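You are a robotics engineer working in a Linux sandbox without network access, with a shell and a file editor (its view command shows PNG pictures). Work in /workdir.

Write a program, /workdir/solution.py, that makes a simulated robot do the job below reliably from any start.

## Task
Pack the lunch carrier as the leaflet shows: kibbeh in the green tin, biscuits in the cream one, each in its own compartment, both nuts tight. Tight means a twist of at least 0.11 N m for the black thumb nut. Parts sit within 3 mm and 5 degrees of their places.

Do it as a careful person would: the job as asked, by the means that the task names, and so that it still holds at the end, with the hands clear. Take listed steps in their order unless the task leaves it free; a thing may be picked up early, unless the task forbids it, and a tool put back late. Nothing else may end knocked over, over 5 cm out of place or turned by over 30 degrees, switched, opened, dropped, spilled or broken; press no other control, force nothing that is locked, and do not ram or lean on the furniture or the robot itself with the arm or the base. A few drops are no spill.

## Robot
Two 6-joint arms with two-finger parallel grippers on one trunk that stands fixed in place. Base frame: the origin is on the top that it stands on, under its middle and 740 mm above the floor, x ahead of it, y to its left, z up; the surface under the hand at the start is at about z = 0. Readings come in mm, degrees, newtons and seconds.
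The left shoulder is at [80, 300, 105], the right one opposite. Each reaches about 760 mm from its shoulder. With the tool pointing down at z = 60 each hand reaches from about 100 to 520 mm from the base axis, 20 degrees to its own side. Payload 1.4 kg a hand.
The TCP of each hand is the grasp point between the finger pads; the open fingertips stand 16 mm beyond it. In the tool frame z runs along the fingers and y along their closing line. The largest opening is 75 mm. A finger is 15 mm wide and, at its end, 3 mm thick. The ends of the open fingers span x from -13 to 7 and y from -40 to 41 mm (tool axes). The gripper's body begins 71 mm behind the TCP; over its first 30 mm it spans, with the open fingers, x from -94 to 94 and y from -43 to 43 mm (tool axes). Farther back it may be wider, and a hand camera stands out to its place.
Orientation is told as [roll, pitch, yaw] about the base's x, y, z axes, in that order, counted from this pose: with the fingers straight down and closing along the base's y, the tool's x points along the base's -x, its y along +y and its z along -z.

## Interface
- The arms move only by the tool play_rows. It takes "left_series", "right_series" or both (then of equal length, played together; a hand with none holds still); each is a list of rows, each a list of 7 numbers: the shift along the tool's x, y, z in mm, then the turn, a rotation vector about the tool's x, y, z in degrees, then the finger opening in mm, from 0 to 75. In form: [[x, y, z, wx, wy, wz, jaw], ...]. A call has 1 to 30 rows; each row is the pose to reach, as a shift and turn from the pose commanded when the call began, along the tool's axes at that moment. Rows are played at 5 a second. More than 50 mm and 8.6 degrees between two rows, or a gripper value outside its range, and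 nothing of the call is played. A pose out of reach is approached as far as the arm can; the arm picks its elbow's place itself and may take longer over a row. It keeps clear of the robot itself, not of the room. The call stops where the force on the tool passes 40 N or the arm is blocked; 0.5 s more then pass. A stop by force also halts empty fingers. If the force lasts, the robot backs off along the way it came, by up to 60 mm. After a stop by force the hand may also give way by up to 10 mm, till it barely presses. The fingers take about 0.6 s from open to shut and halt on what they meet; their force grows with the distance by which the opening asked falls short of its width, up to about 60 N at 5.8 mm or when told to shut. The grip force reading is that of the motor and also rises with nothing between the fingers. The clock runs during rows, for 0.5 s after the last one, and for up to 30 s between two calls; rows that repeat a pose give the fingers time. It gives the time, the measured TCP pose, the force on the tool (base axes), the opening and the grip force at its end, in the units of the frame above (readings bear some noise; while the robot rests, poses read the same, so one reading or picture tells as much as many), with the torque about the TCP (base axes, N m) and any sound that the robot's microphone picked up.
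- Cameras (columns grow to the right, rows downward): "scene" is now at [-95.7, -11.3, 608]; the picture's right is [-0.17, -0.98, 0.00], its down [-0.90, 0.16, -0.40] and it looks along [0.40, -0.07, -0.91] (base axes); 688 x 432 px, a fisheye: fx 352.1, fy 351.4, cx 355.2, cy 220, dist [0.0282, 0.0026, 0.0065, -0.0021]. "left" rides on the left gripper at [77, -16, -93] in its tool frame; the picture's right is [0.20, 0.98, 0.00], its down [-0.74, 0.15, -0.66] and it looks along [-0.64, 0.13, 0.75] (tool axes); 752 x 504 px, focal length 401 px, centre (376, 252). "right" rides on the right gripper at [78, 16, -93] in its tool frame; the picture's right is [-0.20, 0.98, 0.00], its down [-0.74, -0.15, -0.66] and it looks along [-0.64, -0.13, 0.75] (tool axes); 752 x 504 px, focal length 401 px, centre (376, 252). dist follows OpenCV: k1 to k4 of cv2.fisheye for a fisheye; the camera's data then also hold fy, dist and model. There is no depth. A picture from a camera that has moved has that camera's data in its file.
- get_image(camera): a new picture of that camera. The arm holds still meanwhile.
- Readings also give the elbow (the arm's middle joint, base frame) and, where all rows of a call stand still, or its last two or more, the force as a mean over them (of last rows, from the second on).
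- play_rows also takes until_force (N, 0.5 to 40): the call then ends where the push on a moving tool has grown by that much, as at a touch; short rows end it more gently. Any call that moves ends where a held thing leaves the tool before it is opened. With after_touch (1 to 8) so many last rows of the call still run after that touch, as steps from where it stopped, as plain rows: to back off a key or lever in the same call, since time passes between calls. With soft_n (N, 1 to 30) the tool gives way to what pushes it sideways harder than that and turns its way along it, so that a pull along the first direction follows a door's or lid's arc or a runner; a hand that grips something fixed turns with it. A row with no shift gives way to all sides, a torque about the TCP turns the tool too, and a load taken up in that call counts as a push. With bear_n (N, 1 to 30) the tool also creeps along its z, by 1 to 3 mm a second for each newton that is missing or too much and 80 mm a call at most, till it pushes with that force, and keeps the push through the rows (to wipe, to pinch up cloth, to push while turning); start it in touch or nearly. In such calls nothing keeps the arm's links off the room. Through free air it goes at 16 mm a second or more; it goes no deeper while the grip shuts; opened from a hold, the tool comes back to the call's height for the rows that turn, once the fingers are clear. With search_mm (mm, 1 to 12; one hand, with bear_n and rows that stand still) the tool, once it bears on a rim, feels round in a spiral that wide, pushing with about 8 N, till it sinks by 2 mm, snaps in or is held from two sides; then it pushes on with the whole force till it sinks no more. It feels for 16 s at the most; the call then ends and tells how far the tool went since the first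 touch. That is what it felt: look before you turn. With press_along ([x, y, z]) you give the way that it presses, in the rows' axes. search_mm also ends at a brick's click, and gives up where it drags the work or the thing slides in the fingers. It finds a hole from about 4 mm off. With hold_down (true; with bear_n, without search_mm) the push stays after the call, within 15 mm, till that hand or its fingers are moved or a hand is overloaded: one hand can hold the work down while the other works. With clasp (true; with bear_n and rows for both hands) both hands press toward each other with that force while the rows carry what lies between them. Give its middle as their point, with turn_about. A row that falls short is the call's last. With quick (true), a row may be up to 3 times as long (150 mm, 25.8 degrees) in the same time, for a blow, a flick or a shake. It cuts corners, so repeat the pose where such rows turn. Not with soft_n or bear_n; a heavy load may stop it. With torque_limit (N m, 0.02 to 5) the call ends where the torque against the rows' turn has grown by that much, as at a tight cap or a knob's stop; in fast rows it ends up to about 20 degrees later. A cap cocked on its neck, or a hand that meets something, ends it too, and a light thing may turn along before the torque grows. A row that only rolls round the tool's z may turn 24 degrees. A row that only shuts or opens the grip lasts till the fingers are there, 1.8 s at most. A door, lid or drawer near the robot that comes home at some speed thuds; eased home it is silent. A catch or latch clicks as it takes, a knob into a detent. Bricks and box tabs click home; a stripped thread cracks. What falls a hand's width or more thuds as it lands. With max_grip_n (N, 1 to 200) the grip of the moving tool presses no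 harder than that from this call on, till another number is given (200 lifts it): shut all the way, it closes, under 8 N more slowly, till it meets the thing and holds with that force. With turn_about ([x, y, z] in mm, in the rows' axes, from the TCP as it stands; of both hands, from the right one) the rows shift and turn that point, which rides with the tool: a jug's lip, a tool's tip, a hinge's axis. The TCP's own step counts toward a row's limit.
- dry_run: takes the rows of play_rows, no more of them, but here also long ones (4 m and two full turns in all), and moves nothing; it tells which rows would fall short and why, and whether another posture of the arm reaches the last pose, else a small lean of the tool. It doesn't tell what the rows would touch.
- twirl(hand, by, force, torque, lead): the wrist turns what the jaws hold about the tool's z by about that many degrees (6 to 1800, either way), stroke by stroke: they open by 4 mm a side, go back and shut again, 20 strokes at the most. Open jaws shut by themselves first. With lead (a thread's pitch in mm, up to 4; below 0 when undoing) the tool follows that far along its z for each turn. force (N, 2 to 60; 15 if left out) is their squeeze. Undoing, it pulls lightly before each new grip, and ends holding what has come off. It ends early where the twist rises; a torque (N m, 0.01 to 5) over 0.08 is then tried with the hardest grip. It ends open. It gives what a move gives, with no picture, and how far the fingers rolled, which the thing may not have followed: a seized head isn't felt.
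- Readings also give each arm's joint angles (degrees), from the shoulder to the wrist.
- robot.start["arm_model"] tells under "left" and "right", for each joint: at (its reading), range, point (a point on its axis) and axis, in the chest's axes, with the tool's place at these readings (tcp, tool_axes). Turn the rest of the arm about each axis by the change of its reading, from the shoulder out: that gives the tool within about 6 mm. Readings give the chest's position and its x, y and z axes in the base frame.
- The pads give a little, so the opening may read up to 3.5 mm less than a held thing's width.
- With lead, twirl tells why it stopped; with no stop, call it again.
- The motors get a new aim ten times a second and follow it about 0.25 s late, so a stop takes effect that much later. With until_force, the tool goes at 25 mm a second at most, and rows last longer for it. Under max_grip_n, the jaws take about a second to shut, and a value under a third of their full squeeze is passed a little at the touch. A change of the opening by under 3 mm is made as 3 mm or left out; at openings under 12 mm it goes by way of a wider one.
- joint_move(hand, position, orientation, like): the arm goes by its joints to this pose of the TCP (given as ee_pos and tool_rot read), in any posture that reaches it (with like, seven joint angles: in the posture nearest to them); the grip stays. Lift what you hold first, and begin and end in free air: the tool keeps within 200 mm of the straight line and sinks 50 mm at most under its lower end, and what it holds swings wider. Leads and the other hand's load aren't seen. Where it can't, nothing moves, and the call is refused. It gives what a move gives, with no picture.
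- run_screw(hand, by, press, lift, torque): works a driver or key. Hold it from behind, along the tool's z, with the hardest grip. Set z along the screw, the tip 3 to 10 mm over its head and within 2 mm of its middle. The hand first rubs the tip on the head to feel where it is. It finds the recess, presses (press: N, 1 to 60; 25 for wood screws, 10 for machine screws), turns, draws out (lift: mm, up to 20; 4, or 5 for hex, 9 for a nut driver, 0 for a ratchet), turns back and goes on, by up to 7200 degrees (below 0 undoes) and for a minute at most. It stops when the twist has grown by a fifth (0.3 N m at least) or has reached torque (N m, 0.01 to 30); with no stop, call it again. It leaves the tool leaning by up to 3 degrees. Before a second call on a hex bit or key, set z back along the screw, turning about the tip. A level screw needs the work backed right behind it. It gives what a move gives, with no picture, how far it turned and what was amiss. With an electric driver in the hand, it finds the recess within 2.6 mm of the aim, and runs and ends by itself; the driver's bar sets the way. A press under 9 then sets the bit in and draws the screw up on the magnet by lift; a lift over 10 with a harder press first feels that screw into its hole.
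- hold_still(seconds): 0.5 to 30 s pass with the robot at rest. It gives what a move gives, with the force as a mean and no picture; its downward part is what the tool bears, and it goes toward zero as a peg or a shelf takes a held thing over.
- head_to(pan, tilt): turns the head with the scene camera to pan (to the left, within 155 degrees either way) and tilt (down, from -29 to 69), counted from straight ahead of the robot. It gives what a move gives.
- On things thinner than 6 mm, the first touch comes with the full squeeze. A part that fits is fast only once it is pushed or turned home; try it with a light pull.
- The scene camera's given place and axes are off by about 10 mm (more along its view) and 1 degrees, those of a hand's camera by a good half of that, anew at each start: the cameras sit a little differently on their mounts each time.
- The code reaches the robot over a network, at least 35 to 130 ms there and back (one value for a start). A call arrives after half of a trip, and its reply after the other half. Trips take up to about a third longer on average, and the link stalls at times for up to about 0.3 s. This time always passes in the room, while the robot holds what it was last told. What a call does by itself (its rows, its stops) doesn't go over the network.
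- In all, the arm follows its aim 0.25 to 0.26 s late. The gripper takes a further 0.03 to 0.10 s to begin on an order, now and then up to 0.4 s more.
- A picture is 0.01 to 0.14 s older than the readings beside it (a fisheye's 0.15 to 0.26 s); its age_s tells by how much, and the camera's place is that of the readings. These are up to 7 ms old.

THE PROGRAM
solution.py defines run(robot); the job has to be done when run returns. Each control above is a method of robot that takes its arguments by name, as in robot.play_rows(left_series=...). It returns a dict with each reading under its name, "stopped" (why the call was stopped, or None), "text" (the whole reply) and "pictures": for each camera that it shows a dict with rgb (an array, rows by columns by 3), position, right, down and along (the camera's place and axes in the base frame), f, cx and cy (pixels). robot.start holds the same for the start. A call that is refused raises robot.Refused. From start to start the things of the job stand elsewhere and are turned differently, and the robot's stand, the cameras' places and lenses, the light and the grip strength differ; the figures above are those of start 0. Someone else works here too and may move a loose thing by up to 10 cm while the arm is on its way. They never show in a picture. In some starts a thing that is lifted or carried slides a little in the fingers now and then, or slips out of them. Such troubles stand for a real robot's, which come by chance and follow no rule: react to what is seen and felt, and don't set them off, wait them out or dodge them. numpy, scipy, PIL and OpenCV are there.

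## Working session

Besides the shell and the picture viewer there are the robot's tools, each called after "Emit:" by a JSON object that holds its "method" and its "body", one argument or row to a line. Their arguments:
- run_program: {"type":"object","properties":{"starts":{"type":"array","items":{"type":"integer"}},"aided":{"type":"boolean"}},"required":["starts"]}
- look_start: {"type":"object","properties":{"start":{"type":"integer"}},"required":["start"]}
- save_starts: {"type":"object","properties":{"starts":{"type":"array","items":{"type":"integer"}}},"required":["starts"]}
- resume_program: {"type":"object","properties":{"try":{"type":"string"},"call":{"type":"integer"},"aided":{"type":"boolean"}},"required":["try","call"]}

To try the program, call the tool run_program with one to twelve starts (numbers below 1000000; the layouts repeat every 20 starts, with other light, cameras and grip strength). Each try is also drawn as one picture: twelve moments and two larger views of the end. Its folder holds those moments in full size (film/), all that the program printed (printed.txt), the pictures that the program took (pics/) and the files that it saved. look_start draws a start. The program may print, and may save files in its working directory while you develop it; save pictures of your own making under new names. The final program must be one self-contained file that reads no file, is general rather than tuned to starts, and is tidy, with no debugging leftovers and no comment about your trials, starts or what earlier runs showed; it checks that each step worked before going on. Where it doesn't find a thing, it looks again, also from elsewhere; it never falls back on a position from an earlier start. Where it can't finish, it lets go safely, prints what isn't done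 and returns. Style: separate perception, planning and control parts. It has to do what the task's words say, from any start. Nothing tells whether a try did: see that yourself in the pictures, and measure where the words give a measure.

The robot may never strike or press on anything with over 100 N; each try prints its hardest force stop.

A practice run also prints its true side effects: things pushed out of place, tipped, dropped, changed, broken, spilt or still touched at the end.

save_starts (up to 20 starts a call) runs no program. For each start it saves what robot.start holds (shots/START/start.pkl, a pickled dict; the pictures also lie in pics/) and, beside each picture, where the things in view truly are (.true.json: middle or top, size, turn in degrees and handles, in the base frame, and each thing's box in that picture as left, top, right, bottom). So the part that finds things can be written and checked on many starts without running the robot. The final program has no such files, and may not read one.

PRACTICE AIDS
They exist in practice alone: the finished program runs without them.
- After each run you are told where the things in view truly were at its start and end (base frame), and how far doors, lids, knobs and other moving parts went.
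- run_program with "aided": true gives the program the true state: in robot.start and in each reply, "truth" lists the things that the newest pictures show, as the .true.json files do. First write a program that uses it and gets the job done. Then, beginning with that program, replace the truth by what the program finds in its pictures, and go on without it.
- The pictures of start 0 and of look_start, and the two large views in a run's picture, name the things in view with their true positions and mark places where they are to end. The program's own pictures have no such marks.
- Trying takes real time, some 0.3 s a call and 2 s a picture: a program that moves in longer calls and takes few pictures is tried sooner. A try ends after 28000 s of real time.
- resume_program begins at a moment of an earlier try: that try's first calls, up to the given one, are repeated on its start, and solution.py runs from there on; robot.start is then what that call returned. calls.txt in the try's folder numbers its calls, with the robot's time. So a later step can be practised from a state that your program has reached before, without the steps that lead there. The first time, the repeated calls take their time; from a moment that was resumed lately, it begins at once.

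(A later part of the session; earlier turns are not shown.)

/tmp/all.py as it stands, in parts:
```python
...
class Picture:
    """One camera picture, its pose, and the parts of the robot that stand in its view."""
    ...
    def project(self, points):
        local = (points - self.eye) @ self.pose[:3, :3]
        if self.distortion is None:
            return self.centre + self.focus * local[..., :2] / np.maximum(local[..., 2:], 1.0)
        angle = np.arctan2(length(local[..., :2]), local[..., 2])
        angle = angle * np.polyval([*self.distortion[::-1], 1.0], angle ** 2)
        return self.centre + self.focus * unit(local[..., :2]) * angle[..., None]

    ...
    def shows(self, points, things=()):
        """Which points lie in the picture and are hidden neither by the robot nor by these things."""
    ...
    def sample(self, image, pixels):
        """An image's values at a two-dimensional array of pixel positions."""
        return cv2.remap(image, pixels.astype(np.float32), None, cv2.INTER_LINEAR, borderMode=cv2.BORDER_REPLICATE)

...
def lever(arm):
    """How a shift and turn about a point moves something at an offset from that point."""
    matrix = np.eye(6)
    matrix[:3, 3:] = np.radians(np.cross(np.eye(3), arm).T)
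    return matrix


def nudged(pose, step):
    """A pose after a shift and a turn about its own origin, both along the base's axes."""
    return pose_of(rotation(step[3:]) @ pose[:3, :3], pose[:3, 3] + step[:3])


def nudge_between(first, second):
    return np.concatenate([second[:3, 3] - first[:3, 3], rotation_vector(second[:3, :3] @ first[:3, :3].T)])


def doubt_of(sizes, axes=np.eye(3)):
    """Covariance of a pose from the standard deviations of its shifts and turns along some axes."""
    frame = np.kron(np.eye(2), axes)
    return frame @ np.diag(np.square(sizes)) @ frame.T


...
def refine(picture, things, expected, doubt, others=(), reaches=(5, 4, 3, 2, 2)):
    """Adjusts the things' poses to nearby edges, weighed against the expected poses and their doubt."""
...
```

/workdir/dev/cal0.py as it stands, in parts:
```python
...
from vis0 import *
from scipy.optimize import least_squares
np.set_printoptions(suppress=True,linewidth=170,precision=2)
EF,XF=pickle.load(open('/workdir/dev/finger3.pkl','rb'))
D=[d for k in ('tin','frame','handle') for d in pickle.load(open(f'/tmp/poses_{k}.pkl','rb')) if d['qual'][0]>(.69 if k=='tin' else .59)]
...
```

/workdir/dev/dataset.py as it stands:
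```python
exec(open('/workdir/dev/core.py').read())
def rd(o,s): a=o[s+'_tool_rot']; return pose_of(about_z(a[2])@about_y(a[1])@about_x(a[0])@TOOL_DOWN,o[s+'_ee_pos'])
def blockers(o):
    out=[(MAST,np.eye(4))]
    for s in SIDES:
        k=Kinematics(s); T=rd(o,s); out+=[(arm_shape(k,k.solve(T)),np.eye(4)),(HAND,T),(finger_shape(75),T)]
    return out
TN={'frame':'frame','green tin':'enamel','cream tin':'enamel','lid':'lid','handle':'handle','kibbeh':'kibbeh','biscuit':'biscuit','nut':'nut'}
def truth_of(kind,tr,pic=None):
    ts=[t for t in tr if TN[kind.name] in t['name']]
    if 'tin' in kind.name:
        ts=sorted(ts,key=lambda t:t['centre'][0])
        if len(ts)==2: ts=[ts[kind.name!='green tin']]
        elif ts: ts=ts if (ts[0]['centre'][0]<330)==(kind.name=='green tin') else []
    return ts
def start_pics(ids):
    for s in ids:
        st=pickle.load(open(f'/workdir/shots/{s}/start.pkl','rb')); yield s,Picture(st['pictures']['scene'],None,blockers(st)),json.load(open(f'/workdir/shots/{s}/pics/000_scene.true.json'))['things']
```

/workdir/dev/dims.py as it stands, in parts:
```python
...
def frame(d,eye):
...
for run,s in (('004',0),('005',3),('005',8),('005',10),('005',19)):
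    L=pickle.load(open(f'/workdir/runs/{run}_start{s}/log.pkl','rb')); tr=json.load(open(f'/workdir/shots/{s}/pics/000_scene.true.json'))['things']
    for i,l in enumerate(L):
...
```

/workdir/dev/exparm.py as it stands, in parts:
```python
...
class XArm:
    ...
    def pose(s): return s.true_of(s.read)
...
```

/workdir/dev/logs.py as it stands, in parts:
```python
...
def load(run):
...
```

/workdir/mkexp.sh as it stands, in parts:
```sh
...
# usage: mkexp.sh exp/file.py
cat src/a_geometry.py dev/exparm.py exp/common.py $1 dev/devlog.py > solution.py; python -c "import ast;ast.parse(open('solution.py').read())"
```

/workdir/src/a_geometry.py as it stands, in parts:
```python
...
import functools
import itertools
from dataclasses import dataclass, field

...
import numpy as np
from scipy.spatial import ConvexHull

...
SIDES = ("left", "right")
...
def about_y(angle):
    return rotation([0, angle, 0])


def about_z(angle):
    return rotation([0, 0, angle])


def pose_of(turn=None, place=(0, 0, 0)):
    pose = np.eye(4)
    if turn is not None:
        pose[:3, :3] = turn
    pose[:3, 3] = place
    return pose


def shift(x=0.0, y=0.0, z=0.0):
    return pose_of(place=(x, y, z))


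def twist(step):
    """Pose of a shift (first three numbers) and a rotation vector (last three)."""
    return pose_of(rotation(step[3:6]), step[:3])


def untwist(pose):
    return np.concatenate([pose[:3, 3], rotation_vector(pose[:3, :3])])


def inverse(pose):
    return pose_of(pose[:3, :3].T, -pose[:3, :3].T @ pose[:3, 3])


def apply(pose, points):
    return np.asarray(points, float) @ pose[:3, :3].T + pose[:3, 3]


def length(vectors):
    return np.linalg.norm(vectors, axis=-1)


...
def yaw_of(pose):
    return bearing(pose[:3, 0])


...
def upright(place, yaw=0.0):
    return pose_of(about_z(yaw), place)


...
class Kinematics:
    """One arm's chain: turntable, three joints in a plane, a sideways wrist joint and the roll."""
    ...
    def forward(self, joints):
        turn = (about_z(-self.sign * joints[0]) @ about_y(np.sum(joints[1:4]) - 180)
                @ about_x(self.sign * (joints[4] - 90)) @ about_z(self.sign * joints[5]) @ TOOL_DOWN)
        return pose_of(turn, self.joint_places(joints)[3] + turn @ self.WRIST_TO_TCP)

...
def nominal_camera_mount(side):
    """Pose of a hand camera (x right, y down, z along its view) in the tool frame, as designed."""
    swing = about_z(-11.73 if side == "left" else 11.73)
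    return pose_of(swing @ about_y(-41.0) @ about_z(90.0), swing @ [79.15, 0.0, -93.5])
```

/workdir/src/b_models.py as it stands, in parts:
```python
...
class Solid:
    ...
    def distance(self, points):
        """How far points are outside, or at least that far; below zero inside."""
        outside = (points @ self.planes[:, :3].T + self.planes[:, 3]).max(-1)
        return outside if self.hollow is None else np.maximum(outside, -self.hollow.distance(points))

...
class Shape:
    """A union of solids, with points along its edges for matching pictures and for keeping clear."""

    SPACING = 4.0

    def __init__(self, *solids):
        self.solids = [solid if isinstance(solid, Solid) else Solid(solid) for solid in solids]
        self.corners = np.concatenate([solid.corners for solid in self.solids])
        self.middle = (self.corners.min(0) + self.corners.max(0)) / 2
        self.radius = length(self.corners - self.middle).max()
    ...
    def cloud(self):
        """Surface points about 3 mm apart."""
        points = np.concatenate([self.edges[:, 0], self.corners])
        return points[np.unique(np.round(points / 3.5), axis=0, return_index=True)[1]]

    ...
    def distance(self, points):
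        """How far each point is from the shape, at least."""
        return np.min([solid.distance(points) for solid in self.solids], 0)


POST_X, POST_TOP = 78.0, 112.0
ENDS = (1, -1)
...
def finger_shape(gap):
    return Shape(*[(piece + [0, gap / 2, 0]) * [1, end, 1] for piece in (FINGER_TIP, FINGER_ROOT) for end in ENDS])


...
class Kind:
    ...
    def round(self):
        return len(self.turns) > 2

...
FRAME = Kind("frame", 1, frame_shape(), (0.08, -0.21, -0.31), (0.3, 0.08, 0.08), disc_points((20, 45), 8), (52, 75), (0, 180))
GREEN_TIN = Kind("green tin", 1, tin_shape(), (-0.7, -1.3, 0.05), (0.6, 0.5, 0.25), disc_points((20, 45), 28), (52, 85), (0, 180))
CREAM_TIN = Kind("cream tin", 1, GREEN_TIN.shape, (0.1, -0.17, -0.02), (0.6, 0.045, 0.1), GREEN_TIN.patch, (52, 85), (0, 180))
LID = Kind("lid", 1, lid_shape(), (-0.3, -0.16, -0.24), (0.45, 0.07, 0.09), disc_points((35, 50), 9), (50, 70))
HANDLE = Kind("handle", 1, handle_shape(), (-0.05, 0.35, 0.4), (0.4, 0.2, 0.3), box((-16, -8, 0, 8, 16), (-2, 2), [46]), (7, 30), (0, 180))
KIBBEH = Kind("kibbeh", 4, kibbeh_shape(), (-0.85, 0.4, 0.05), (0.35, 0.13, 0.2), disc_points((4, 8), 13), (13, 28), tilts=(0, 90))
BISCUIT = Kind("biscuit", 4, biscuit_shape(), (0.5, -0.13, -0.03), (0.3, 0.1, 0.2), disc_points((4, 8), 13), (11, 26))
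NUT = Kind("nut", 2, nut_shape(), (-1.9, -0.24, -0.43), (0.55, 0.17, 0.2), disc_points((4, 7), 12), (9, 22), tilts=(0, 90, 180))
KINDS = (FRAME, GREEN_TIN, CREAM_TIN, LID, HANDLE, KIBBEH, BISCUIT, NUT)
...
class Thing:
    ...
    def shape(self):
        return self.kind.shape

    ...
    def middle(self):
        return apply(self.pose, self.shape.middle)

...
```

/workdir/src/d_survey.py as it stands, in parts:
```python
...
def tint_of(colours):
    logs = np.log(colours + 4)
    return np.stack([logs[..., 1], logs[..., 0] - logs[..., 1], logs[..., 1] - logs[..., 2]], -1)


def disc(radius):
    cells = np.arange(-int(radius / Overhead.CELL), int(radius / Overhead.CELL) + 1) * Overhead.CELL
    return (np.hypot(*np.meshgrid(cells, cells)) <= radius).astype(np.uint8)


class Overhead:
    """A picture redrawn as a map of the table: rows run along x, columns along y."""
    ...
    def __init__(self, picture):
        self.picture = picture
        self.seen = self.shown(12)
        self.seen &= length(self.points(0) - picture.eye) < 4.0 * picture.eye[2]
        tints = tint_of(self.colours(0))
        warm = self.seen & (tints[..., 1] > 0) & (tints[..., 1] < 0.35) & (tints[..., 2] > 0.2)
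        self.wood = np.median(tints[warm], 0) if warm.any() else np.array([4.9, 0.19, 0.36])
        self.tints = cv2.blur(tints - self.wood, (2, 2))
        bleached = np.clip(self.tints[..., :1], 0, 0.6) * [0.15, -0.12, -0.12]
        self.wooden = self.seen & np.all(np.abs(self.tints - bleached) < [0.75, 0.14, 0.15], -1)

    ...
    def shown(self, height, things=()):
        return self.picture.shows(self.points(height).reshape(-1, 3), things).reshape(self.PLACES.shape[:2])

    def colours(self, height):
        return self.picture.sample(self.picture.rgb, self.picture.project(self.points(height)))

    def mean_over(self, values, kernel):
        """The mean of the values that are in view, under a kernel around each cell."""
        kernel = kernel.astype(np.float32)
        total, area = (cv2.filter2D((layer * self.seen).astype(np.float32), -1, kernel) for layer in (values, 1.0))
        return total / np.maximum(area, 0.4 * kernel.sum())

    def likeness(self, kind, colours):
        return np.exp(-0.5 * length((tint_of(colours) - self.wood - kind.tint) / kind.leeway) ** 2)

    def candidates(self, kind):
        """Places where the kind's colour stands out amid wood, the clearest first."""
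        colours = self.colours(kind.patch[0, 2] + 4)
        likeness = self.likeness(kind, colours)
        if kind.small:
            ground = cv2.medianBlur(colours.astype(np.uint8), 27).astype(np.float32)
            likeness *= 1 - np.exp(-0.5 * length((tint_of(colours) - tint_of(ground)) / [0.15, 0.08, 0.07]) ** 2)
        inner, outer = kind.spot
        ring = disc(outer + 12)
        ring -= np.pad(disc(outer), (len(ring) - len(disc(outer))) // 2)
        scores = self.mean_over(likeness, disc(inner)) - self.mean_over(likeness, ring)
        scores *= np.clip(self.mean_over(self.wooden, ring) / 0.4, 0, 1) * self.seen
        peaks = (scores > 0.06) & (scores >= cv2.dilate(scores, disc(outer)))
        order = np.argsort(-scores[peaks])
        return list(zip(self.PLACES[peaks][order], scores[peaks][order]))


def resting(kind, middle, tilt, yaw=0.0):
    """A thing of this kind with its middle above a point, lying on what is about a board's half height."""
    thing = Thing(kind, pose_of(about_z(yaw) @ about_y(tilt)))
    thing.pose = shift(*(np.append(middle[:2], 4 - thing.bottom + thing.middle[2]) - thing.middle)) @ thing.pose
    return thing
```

```bash
cd /workdir; python - <<'E'
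s=open('src/d_survey.py').read()
s=s[:s.index('def resting(')]
s=s.replace("scores *= np.clip(self.mean_over(self.wooden, ring) / 0.4, 0, 1) * self.seen","scores *= np.clip(self.mean_over(self.wooden, ring) / 0.55, 0, 1) ** 2 * self.seen")
s=s.replace("peaks = (scores > 0.06)","peaks = (scores > 0.1)")
s=s.replace('''        tints = tint_of(self.colours(0))
        warm = self.seen & (tints[..., 1] > 0) & (tints[..., 1] < 0.35) & (tints[..., 2] > 0.2)
        self.wood = np.median(tints[warm], 0) if warm.any() else np.array([4.9, 0.19, 0.36])
        self.tints = cv2.blur(tints - self.wood, (2, 2))
''','''        tints = tint_of(self.colours(0))
        self.wood = wood_among(tints[self.seen])
        self.tints = cv2.blur(tints - self.wood, (2, 2))
''')
s=s.replace('''    def likeness(self, kind, colours):
        return np.exp(-0.5 * length((tint_of(colours) - self.wood - kind.tint) / kind.leeway) ** 2)

''','')
s=s.replace("        likeness = self.likeness(kind, colours)\n","        alike = likeness(kind, colours, self.wood)\n").replace("            likeness *= 1 -","            alike *= 1 -").replace("self.mean_over(likeness, disc(inner)) - self.mean_over(likeness, ring)","self.mean_over(alike, disc(inner)) - self.mean_over(alike, ring)")
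s=s.replace('''def disc(radius):''','''def wood_among(tints):
    """The wood's tint in one picture's light."""
    warm = (tints[:, 1] > 0.08) & (tints[:, 1] < 0.35) & (tints[:, 2] > 0.2)
    return np.median(tints[warm], 0).astype(np.float32) if warm.sum() > 50 else np.float32([4.9, 0.19, 0.36])


def likeness(kind, colours, wood):
    return np.exp(-0.5 * length((tint_of(colours) - wood - kind.tint) / kind.leeway) ** 2)


def disc(radius):''')
s+='''
def has_its_colour(picture, thing):
    points = apply(thing.pose, thing.kind.patch)
    points = points[picture.shows(points)]
    if len(points) == 0:
        return True
    colour = np.median(picture.sample(picture.rgb, picture.project(points)[None])[0], 0)
    return likeness(thing.kind, colour, wood_among(tint_of(picture.rgb[::6, ::6].reshape(-1, 3)))) > 0.002


def share_in_view(picture, thing, others=()):
    return picture.shows(apply(thing.pose, thing.shape.cloud[::4]), others).mean()


def resting(kind, middle, tilt=0.0, yaw=0.0, ground=4.0):
    """A thing of this kind that lies with its middle above a point."""
    thing = Thing(kind, pose_of(about_z(yaw) @ about_y(tilt)))
    thing.pose = shift(middle[0] - thing.middle[0], middle[1] - thing.middle[1], ground - thing.bottom) @ thing.pose
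    return thing


def identify(picture, kind, middle, spread, tilts=(0,), ground=(4.0, 4.0), others=()):
    """The best fit of a kind near a place, among the ways in which it may lie, and its match."""
    found = []
    for tilt in tilts:
        thing = resting(kind, middle, tilt, ground=ground[0])
        yaw = 72.0 if tilt == 90 else 1.0 if kind.round else 36.0
        doubt = doubt_of([spread, spread, ground[1], 2, 2, yaw])
        result = fit(picture, [thing], doubt, others=others)
        thing.doubt = result.doubt
        found.append((result.overall - 0.06 * (tilt > 0) if result.evidence[0] > 3 else 0.0, thing))
    return max(found, key=lambda pair: pair[0])


@dataclass(eq=False)
class Seat:
    """A part's place in the frame's axes, the height at which it begins to go in, and who sits there."""
    kind: Kind
    pose: np.ndarray
    entry: float
    thing: Thing = None


class Carrier:
    """The frame with the parts that have been put on it."""

    PLAY = {KIBBEH: (2, 2, 1, 2, 2, 1), BISCUIT: (2, 2, 1, 2, 2, 1), HANDLE: (0.4, 0.4, 0.5, 4, 0.3, 0.3),
            NUT: (0.3, 0.3, 2, 1, 1, 1), LID: (0.5, 0.5, 0.3, 0.3, 0.3, 1)}
    TIN_PLAY = (0.5, 0.5, 0.2, 0.15, 0.15, 0.4)

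    def __init__(self, frame):
        self.frame = frame
        quarters = list(itertools.product((23, -23), (23, -23)))
        self.seats = [Seat(GREEN_TIN, shift(z=8), 90), *[Seat(KIBBEH, shift(x, y, 12), 48) for x, y in quarters],
                      Seat(CREAM_TIN, shift(z=48), 90), *[Seat(BISCUIT, shift(x, y, 52), 88) for x, y in quarters],
                      Seat(LID, shift(z=82), 88), Seat(HANDLE, shift(z=LID_TOP), POST_TOP),
                      *[Seat(NUT, shift(end * POST_X, 0, THREAD_START), POST_TOP) for end in ENDS]]

    @property
    def things(self):
        return [self.frame] + [seat.thing for seat in self.seats if seat.thing]

    def free_seats(self, kind):
        return [seat for seat in self.seats if seat.kind is kind and not seat.thing]

    def arrange(self):
        for seat in self.seats:
            if seat.thing:
                seat.thing.pose = self.frame.pose @ seat.pose

    def loosen(self, spread=3.0):
        """Forgets the fine measurements, which hold only for the posture in which they were taken."""
        self.frame.pose = upright(self.frame.pose[:3, 3] * [1, 1, 0], yaw_of(self.frame.pose))
        self.frame.doubt = doubt_of([spread, spread, 1.5, 0.5, 0.5, spread / 2])
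        self.arrange()

    def measure(self, picture, others=(), unsure=None):
        """Fits the whole stack; the part in the unsure seat may be far from where it belongs."""
        self.arrange()
        seats = [seat for seat in self.seats if seat.thing]
        play = [doubt_of((3, 3, 3, 2, 2, 1) if seat is unsure else self.PLAY.get(seat.kind, self.TIN_PLAY),
                         self.frame.pose[:3, :3]) for seat in seats]
        result = fit(picture, self.things, self.frame.doubt + STEP_DOUBT, play, others)
        self.frame.doubt = result.doubt[:6, :6]
        return result

    def local(self, pose):
        return inverse(self.frame.pose) @ pose


STEP_DOUBT = doubt_of([0.5, 0.5, 0.5, 0.2, 0.2, 0.2])
TRIP_DOUBT = doubt_of([4, 4, 2, 1.5, 1.5, 1.5])


class Scene:
    """What is known to be on the table."""

    def __init__(self):
        self.loose = []
        self.carrier = None
        self.mistakes = []
        self.overhead = None
        self.clutter = np.zeros((0, 3))

    @property
    def things(self):
        return self.loose + (self.carrier.things if self.carrier else [])

    def loose_ones(self, kind):
        return [thing for thing in self.loose if thing.kind is kind]

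    def lacking(self, kind):
        return kind.count - sum(thing.kind is kind for thing in self.things)

    def near(self, place, radius, without=None):
        return [thing for thing in self.things if thing is not without
                and length(thing.middle[:2] - place[:2]) < radius + thing.shape.radius]

    def taken(self, place, margin):
        """Whether a known thing stands at this place."""
        column = np.array([(*place[:2], z) for z in (8, 14, 20, 30, 50)])
        return any(thing.shape.distance(apply(inverse(thing.pose), column)).min() < margin
                   for thing in self.near(place, margin))

    def discover(self, picture, kinds=KINDS, overhead=None):
        """Adds the things that a picture shows, of the kinds of which some are not accounted for."""
        close = picture.distortion is None
        for kind in kinds:
            if self.lacking(kind) <= 0:
                continue
            overhead = overhead or Overhead(picture)
            found = []
            for place, score in overhead.candidates(kind)[:kind.count + 4]:
                if self.taken(place, 6):
                    continue
                match, thing = identify(picture, kind, place, 4 if close else 5, others=self.near(place, 120))
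                errors = sum(other is kind and length(where - thing.middle) < 25 for other, where in self.mistakes)
                if match > 0.45 and has_its_colour(picture, thing) and share_in_view(picture, thing) > 0.6:
                    found.append((score * match ** 2 * 0.3 ** errors, thing))
            for merit, thing in sorted(found, key=lambda pair: -pair[0]):
                if merit > 0.06 and self.lacking(kind) > 0 and not self.taken(thing.middle, 8):
                    self.add(thing)

    def add(self, thing):
        if thing.kind is FRAME:
            self.carrier = Carrier(thing)
            self.carrier.loosen()
        else:
            self.loose.append(thing)

    def follow(self, picture, thing, slack=TRIP_DOUBT):
        """Measures a loose thing anew; False, and nothing changed, if it is not where it was."""
        before = thing.pose
        result = fit(picture, [thing], thing.doubt + slack, others=self.near(thing.middle, 100, thing))
        if result.overall < 0.42 or not has_its_colour(picture, thing):
            thing.pose = before
            return False
        thing.doubt = result.doubt
        return True

    def examine(self, picture, thing):
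        """Measures a loose thing from close by, and finds out how it lies."""
        if len(thing.kind.tilts) == 1:
            return self.follow(picture, thing)
        ground = (thing.bottom, np.sqrt(thing.doubt[2, 2] + 4))
        match, found = identify(picture, thing.kind, thing.middle, 5, thing.kind.tilts, ground,
                                self.near(thing.middle, 100, thing))
        if match < 0.42 or not has_its_colour(picture, found):
            return False
        thing.pose, thing.doubt = found.pose, found.doubt
        return True

    def update(self, picture, target):
        """Brings the target and its neighbours up to date; False if the target is not there."""
        there = self.examine(picture, target)
        if not there:
            self.mistakes.append((target.kind, target.middle))
            self.loose.remove(target)
        for thing in self.near(target.middle, 70, target):
            if (thing in self.loose and share_in_view(picture, thing, self.near(thing.middle, 100, thing)) > 0.9
                    and not self.follow(picture, thing)):
                self.loose.remove(thing)
        self.discover(picture)
        return there

    def map_clutter(self, overhead):
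        """Whatever is neither wood nor a known thing stands in the way; the white leaflet leans back."""
        self.overhead = overhead
        other = (overhead.shown(0, self.things) & overhead.seen & ~overhead.wooden).astype(np.uint8)
        other = cv2.morphologyEx(cv2.morphologyEx(other, cv2.MORPH_CLOSE, disc(4)), cv2.MORPH_OPEN, disc(24))
        ahead = (overhead.PLACES[..., 0] > 400) & (np.abs(overhead.PLACES[..., 1]) < 480)
        white = other & ahead & (overhead.tints[..., 0] > 0.25) & (overhead.tints[..., 2] < -0.2)
        count, labels, stats, _ = cv2.connectedComponentsWithStats(white.astype(np.uint8))
        heights = 55.0 * other
        if count > 1:
            leaflet = np.maximum.accumulate(labels == 1 + stats[1:, cv2.CC_STAT_AREA].argmax(), axis=0)
            heights = np.where(leaflet, 1.9 * overhead.CELL * np.cumsum(leaflet, axis=0), heights)
        points = np.dstack([overhead.PLACES, heights])[::2, ::4].reshape(-1, 3)
        self.clutter = points[points[:, 2] > 0]

    def obstacles(self, without=None):
        return np.concatenate([self.clutter] + [apply(thing.pose, thing.shape.cloud)
                                                for thing in self.things if thing is not without])

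    def free_spots(self, radius):
        """Places with plain wood all round, each with a measure of how uneven it looks there."""
        overhead = self.overhead
        shade = cv2.GaussianBlur(overhead.tints[..., 0] - 3 * overhead.tints[..., 1], (0, 0), 2.0)
        uneven = cv2.dilate(shade, disc(radius)) - cv2.erode(shade, disc(radius))
        kernel = disc(radius + 6).astype(np.float32)
        free = cv2.filter2D(overhead.wooden.astype(np.float32), -1, kernel / kernel.sum()) > 0.95
        return list(zip(overhead.PLACES[free], uneven[free]))
'''
open('src/d_survey.py','w').write(s)
s=open('src/b_models.py').read()
s=s.replace("POST_X, POST_TOP = 78.0, 112.0","POST_X, POST_TOP, LID_TOP, THREAD_START = 78.0, 112.0, 92.0, 103.9")
open('src/b_models.py','w').write(s)
s=open('src/a_geometry.py').read()
s=s.replace("from scipy.spatial import","from scipy.optimize import least_squares\nfrom scipy.spatial import").replace("from dataclasses import dataclass, field","from dataclasses import dataclass")
open('src/a_geometry.py','w').write(s)
E
cat > src/e_calibration.py <<'E'


# ======================================================================================
# Perception: finding the robot's own errors
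# ======================================================================================

class FingerOutline:
    """The edges of the two fingers, in the axes of the hand camera as it was designed."""

    OUTER = [((5.72, 23.89, -52.58), (5.84, 10.03, -19.77)), ((5.63, 8.32, -16.61), (5.45, 4.27, 5.8)),
             ((4.42, 1.7, 14.77), (4.42, 0.7, 14.77))]
    INNER = [((1.36, 0.1, 13.74), (-5.55, 0.14, 13.77)), ((-14, -0.02, 4.9), (-53.37, 2.56, -38.7))]
    radius = 60.0

    def __init__(self, side, gap):
        rows = []
        for line, end in itertools.product(self.OUTER + (self.INNER if gap > 50 else []), ENDS):
            start, stop = apply(inverse(nominal_camera_mount(side)), (np.array(line) + [0, gap / 2, 0]) * [1, end, 1])
            count = int(np.ceil(length(stop - start) / 2))
            rows += [(start + (index + 0.5) / count * (stop - start), (stop - start) / count) for index in range(count)]
        self.points, self.stretches = np.array(rows).transpose(1, 0, 2)
        self.middle = self.points.mean(0)

    def edges_seen_from(self, eye):
        return self.points - self.middle, self.stretches, np.ones(len(self.points), bool)

    def hides(self, eye, points, grow):
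        return np.zeros(len(points), bool)


@dataclass
class Shot:
    """A hand camera's picture with the readings beside it."""
    data: dict
    reading: np.ndarray
    gap: float


class Calibration:
    """One arm's errors: the zeros of its joints, the place of its stand and the seat of its camera."""

    SIZES = np.array([0.5, 0.5, 0.5, 1.5, 1.5, 3.0, 4.0, 4.0, 4.0])
    MOUNT_DOUBT = doubt_of([4, 4, 8, 0.4, 0.4, 0.4])

    def __init__(self, side):
        self.side = side
        self.kinematics = Kinematics(side)
        self.errors = np.zeros(len(self.SIZES))
        self.mount = nominal_camera_mount(side)

    def pose_at(self, joints):
        """Where the tool truly is when the joints read this."""
        return shift(*self.errors[6:]) @ self.kinematics.forward(joints + self.errors[:6])

    def joints_for(self, pose):
        joints = self.kinematics.solve(shift(*-self.errors[6:]) @ pose)
        return None if joints is None else joints - self.errors[:6]

    def true_pose(self, reading):
        return self.pose_at(self.kinematics.solve(reading))

    def picture(self, shot):
        tool = self.true_pose(shot.reading)
        data = dict(shot.data, cx=shot.data["cx"] - 0.5, cy=shot.data["cy"] - 0.5)
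        return Picture(data, tool @ self.mount, [(finger_shape(round(shot.gap)), tool)])

    def fit_mount(self, shots):
        """Finds the camera's seat from where it sees the fingers."""
        views = []
        for shot in shots:
            picture = self.picture(shot)
            picture.pose, picture.blockers = np.eye(4), []
            outline = FingerOutline(self.side, shot.gap)
            views.append((picture, Thing(types.SimpleNamespace(shape=outline), shift(*outline.middle))))
        guesses = []
        for picture, fingers in views[:5]:
            arm = lever(fingers.shape.middle)
            fit(picture, [fingers], arm @ self.MOUNT_DOUBT @ arm.T)
            guesses.append(untwist(fingers.pose @ shift(*-fingers.shape.middle)))
        error = np.median(guesses, 0)
        for reach in (4, 3, 2):
            stiffness, pull = np.linalg.inv(self.MOUNT_DOUBT), np.zeros(6)
            for picture, fingers in views:
                fingers.pose = twist(error) @ shift(*fingers.shape.middle)
                arm = lever(fingers.shape.middle)
                doubt = arm @ self.MOUNT_DOUBT @ arm.T
                result = refine(picture, [fingers], [fingers.pose], doubt, reaches=(reach, reach))
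                information = arm.T @ result.information @ arm * result.overall ** 2
                stiffness = stiffness + information
                pull += information @ untwist(fingers.pose @ shift(*-fingers.shape.middle))
            error = np.linalg.solve(stiffness, pull)
        self.mount = nominal_camera_mount(self.side) @ inverse(twist(error))


class Adjustment:
    """Finds the joint errors with which all sightings of the large things agree best."""

    WOBBLE = doubt_of([0.5, 0.5, 0.5, 0.25, 0.25, 0.25])

    def __init__(self, calibrations):
        self.calibrations = calibrations
        self.sightings = []
        self.anchors = {}

    def observe(self, calibration, shot, things):
        """Fits the things that a shot shows well and solves anew; tells how many were seen."""
        picture = calibration.picture(shot)
        known = sum(sighting[0] is calibration for sighting in self.sightings)
        spread, lean = (14, 3) if known < 2 else (7, 1.5)
        before = len(self.sightings)
        for thing in things:
            if length(thing.middle - picture.eye) > 420 or share_in_view(picture, thing) < 0.7:
                continue
            seen = Thing(thing.kind, thing.pose)
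            result = fit(picture, [seen], doubt_of([spread, spread, 6, lean + 1, lean + 1, 1 if thing.kind.round else 4]),
                         others=[other for other in things if other is not thing])
            if result.overall > 0.55 and has_its_colour(picture, seen):
                arm = lever(seen.pose[:3, 3] - picture.eye)
                doubt = 4 * result.doubt + arm @ self.WOBBLE @ arm.T + doubt_of([0] * 5 + [90 * thing.kind.round])
                self.sightings.append((calibration, calibration.kinematics.solve(shot.reading), thing,
                                       inverse(picture.pose) @ seen.pose, np.linalg.inv(np.linalg.cholesky(doubt))))
                self.anchors.setdefault(thing, thing.pose)
        if len(self.sightings) > before:
            self.solve()
        return len(self.sightings) - before

    def solve(self):
        things = list(self.anchors)
        split = len(Calibration.SIZES) * len(self.calibrations)
        sizes = np.concatenate([Calibration.SIZES for _ in self.calibrations]
                               + [(20, 20, 0.2, 0.1, 0.1, 5) if thing.kind is FRAME else (20, 20, 6, 3, 3, 5)
                                  for thing in things])

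        def residuals(values):
            for calibration, errors in zip(self.calibrations, values[:split].reshape(len(self.calibrations), -1)):
                calibration.errors = errors
            for thing, step in zip(things, values[split:].reshape(-1, 6)):
                thing.pose = nudged(self.anchors[thing], step)
            return np.concatenate([values / sizes] + [
                scale @ nudge_between(calibration.pose_at(joints) @ calibration.mount @ seen, thing.pose)
                for calibration, joints, thing, seen, scale in self.sightings])

        start = np.concatenate([calibration.errors for calibration in self.calibrations]
                               + [nudge_between(self.anchors[thing], thing.pose) for thing in things])
        residuals(least_squares(residuals, start, loss="soft_l1", f_scale=2.0, x_scale=sizes, max_nfev=15).x)
        for thing in things:
            thing.doubt = doubt_of([1.5, 1.5, 1.5, 0.5, 0.5, 0.5])


def head_correction(picture, things):
    """How the head camera truly sits, from where it sees things whose places are known."""
    copies = [Thing(thing.kind, thing.pose) for thing in things]
    arm = lever(copies[0].pose[:3, 3] - picture.eye)
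    doubt = arm @ doubt_of([7, 7, 12, 0.8, 0.8, 0.8], picture.pose[:3, :3]) @ arm.T
    fit(picture, copies, doubt, [doubt_of([1, 1, 1, 0.3, 0.3, 0.5])] * (len(copies) - 1))
    return inverse(picture.pose) @ things[0].pose @ inverse(copies[0].pose) @ picture.pose
E
sed -i 's/^import itertools$/import itertools\nimport types/' src/a_geometry.py
cat > /tmp/t.py <<'E'
exec(open('/workdir/dev/dataset.py').read())
EF,XF=pickle.load(open('/workdir/dev/finger3.pkl','rb'))
for run,s in (('004',0),('005',3),('005',8),('005',10),('005',19)):
    L=pickle.load(open(f'/workdir/runs/{run}_start{s}/log.pkl','rb')); st=pickle.load(open(f'/workdir/shots/{s}/start.pkl','rb'))
    cals={side:Calibration(side) for side in SIDES}; S={}
    for side in SIDES:
        S[side]=[Shot(dict(l['pic'],cx=376,cy=252),l['T'],l['gap']) for l in L if l['tag']!='scene' and l['side']==side and l['gap']>15]; t0=time.time()
        cals[side].fit_mount(S[side][:9]); print(s,side,untwist(inverse(nominal_camera_mount(side))@cals[side].mount),XF[2*s+(side=='right')][:6],round(time.time()-t0,1))
    t0=time.time(); sc=Scene(); pic=Picture(st['pictures']['scene'],None,blockers(st)); sc.discover(pic,KINDS[:5]); A=Adjustment(list(cals.values()))
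    n=[A.observe(cals[side],sh,sc.things) for side in SIDES for sh in S[side][3:12]]
    print(n,round(time.time()-t0,1),*[c.errors for c in cals.values()]); tr=json.load(open(f'/workdir/shots/{s}/pics/000_scene.true.json'))['things']
    print([(t.kind.name,(t.middle-truth_of(t.kind,tr)[0]['centre']).round(1).tolist()) for t in sc.things])
    C=head_correction(pic,[t for t in sc.things if t in A.anchors]); pic.pose=pic.pose@C; sc.discover(pic)
    print(untwist(C),[(t.kind.name[0],min(length((t.middle-x['centre'])[:2]) for x in truth_of(t.kind,tr)).round()) for t in sc.things if t.kind.small].__repr__().replace('np.float64',''))
E
python /tmp/t.py; grep -h '"c[xy]"' -o start0/pics/000_left.json; cat start0/pics/000_left.json
```

```text
0 left [ 2.32 -0.97  3.38  0.47 -0.24  0.02] [ 2.28 -1.14  3.44  0.36 -0.22  0.02] 3.5
0 right [-0.32 -6.34 -5.61  1.05 -0.03  0.16] [-0.49 -6.31 -5.58  1.06  0.04  0.13] 3.0
[1, 1, 0, 1, 0, 0, 1, 1, 1, 1, 2, 2, 1, 2, 2, 1, 1, 1] 29.4 [-0.08  0.17  0.06 -0.97 -1.05  3.96  0.57  0.61 -3.  ] [ 0.08  0.39  0.1  -0.31  2.26 -2.58 -0.25  0.28 -0.71]
[('green tin', [4.2, -1.6, -3.2]), ('cream tin', [7.7, 5.5, 2.0]), ('lid', [0.2, -9.1, -2.0]), ('handle', [0.6, -7.8, -2.0]), ('frame', [5.3, -4.6, 0.0])]
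[-2.02 -2.47  4.69 -0.14  0.68 -0.14] [('k', (5.0)), ('k', (7.0)), ('k', (9.0)), ('k', (7.0)), ('b', (8.0)), ('b', (7.0)), ('b', (13.0)), ('b', (11.0)), ('n', (10.0))]
3 left [ 0.65  2.61 14.58 -0.35 -0.06 -0.29] [ 0.58  2.57 14.49 -0.43 -0.02 -0.29] 3.3
3 right [-4.19  5.53 14.02 -0.06  0.35  0.19] [-4.14  5.59 13.82 -0.06  0.32  0.18] 2.0
[1, 1, 1, 1, 2, 1, 1, 1] 14.7 [-0.14  0.16 -0.1  -1.09 -1.02  1.45  0.83  0.95 -2.63] [ 0. -0.  0.  0.  0. -0. -0.  0.  0.]
[('green tin', [6.6, 1.0, -2.4]), ('cream tin', [12.3, -0.4, -7.8]), ('lid', [36.7, -9.8, -1.0]), ('handle', [25.1, -6.4, -2.5]), ('frame', [8.1, -0.0, 0.0])]
[ 1.61 -2.94  8.32 -1.02  0.14  0.66] [('k', (5.0)), ('k', (11.0)), ('k', (9.0)), ('k', (8.0)), ('b', (7.0)), ('b', (12.0)), ('b', (8.0)), ('b', (8.0)), ('n', (9.0)), ('n', (878.0))]
8 left [-6.87  3.12 -8.75 -0.23 -0.35 -0.09] [-6.91  3.02 -8.66 -0.3  -0.34 -0.12] 3.4
8 right [ -6.55  -3.8  -10.42   0.62   0.6   -0.09] [ -6.32  -3.46 -10.47   0.81   0.51  -0.11] 3.0
[1, 1, 1, 1, 0, 0, 0, 1, 1, 1, 1, 1, 1, 1, 1, 1, 1, 1] 15.6 [ 0.25 -0.11  0.07 -1.1   1.53  3.05  0.35 -0.68 -2.47] [ 0.47  0.1  -0.14 -1.93  0.8   2.37 -2.84 -0.26 -2.55]
[('cream tin', [4.3, 0.6, -0.9]), ('lid', [4.5, 0.5, -2.1]), ('handle', [-265.7, 176.5, -6.2]), ('frame', [7.3, -0.1, 0.0])]
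[ 8.04 -5.04  3.2   1.02 -0.3  -0.56] [('k', (9.0)), ('k', (3.0)), ('k', (2.0)), ('b', (7.0)), ('b', (6.0)), ('b', (2.0)), ('b', (49.0)), ('n', (6.0)), ('n', (3.0))]
10 left [ 1.41 -1.33  1.91 -0.21 -0.05 -0.53] [ 1.24 -1.31  1.91 -0.2   0.02 -0.56] 3.3
10 right [-5.62  0.23  1.68  0.41 -0.01  0.34] [-5.4  -0.05  1.87  0.27 -0.09  0.32] 3.0
[1, 1, 1, 1, 2, 2, 1, 2, 1, 1, 1, 1, 1, 2, 2, 2, 1, 1] 28.5 [ 0.43  0.89 -0.28 -3.02 -0.4  -0.83 -3.23 -1.38  4.11] [-0.37  0.2   0.25 -0.4   0.05 -2.04  4.48  0.06 -1.3 ]
[('green tin', [10.0, -2.2, 1.1]), ('cream tin', [10.3, -4.6, -1.1]), ('lid', [5.7, -5.3, -1.9]), ('handle', [6.1, -3.9, -1.9]), ('frame', [9.0, -3.0, -0.0])]
[ 1.67 -8.25 -3.15 -0.79 -0.57  0.13] [('k', (11.0)), ('k', (5.0)), ('k', (13.0)), ('k', (10.0)), ('b', (9.0)), ('b', (5.0)), ('b', (14.0)), ('b', (3.0)), ('n', (7.0)), ('n', (4.0))]
19 left [-2.05 -2.45 -2.73 -0.17 -0.34  0.07] [-2.09 -2.48 -2.67 -0.18 -0.32  0.06] 3.2
19 right [ 1.4  -0.59 -9.12  0.2   0.6  -0.03] [ 1.43 -0.6  -9.11  0.19  0.58 -0.03] 3.0
[1, 1, 1, 1, 2, 1, 1, 2, 0, 1, 1, 1, 1, 2, 2, 2, 1, 2] 23.5 [ 0.01 -0.15  0.17  1.51  1.76 -3.65  3.42 -3.19 -4.72] [ 0.14  0.02  0.37 -0.41  0.02  4.19 -0.53  1.51 -2.77]
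[('green tin', [-3.4, 4.3, -2.2]), ('cream tin', [-1.7, 5.6, -5.5]), ('lid', [-0.8, 3.0, -3.0]), ('handle', [-1.6, 1.1, -2.5]), ('frame', [1.2, 3.4, 0.0])]
[-1.57  3.36 -2.81 -0.68 -0.07 -1.03] [('k', (2.0)), ('k', (7.0)), ('k', (2.0)), ('k', (5.0)), ('b', (1.0)), ('b', (8.0)), ('b', (3.0)), ('b', (3.0)), ('n', (0.0))]
"cx"
"cy"
{"position": [320.6, 281.7, 229.3], "right": [-0.2034, 0.9791, -0.0046], "down": [0.7391, 0.1566, 0.655], "along": [0.6421, 0.1298, -0.7555], "f": 401.1, "cx": 376.0, "cy": 252.0, "age_s": 0.094}
```

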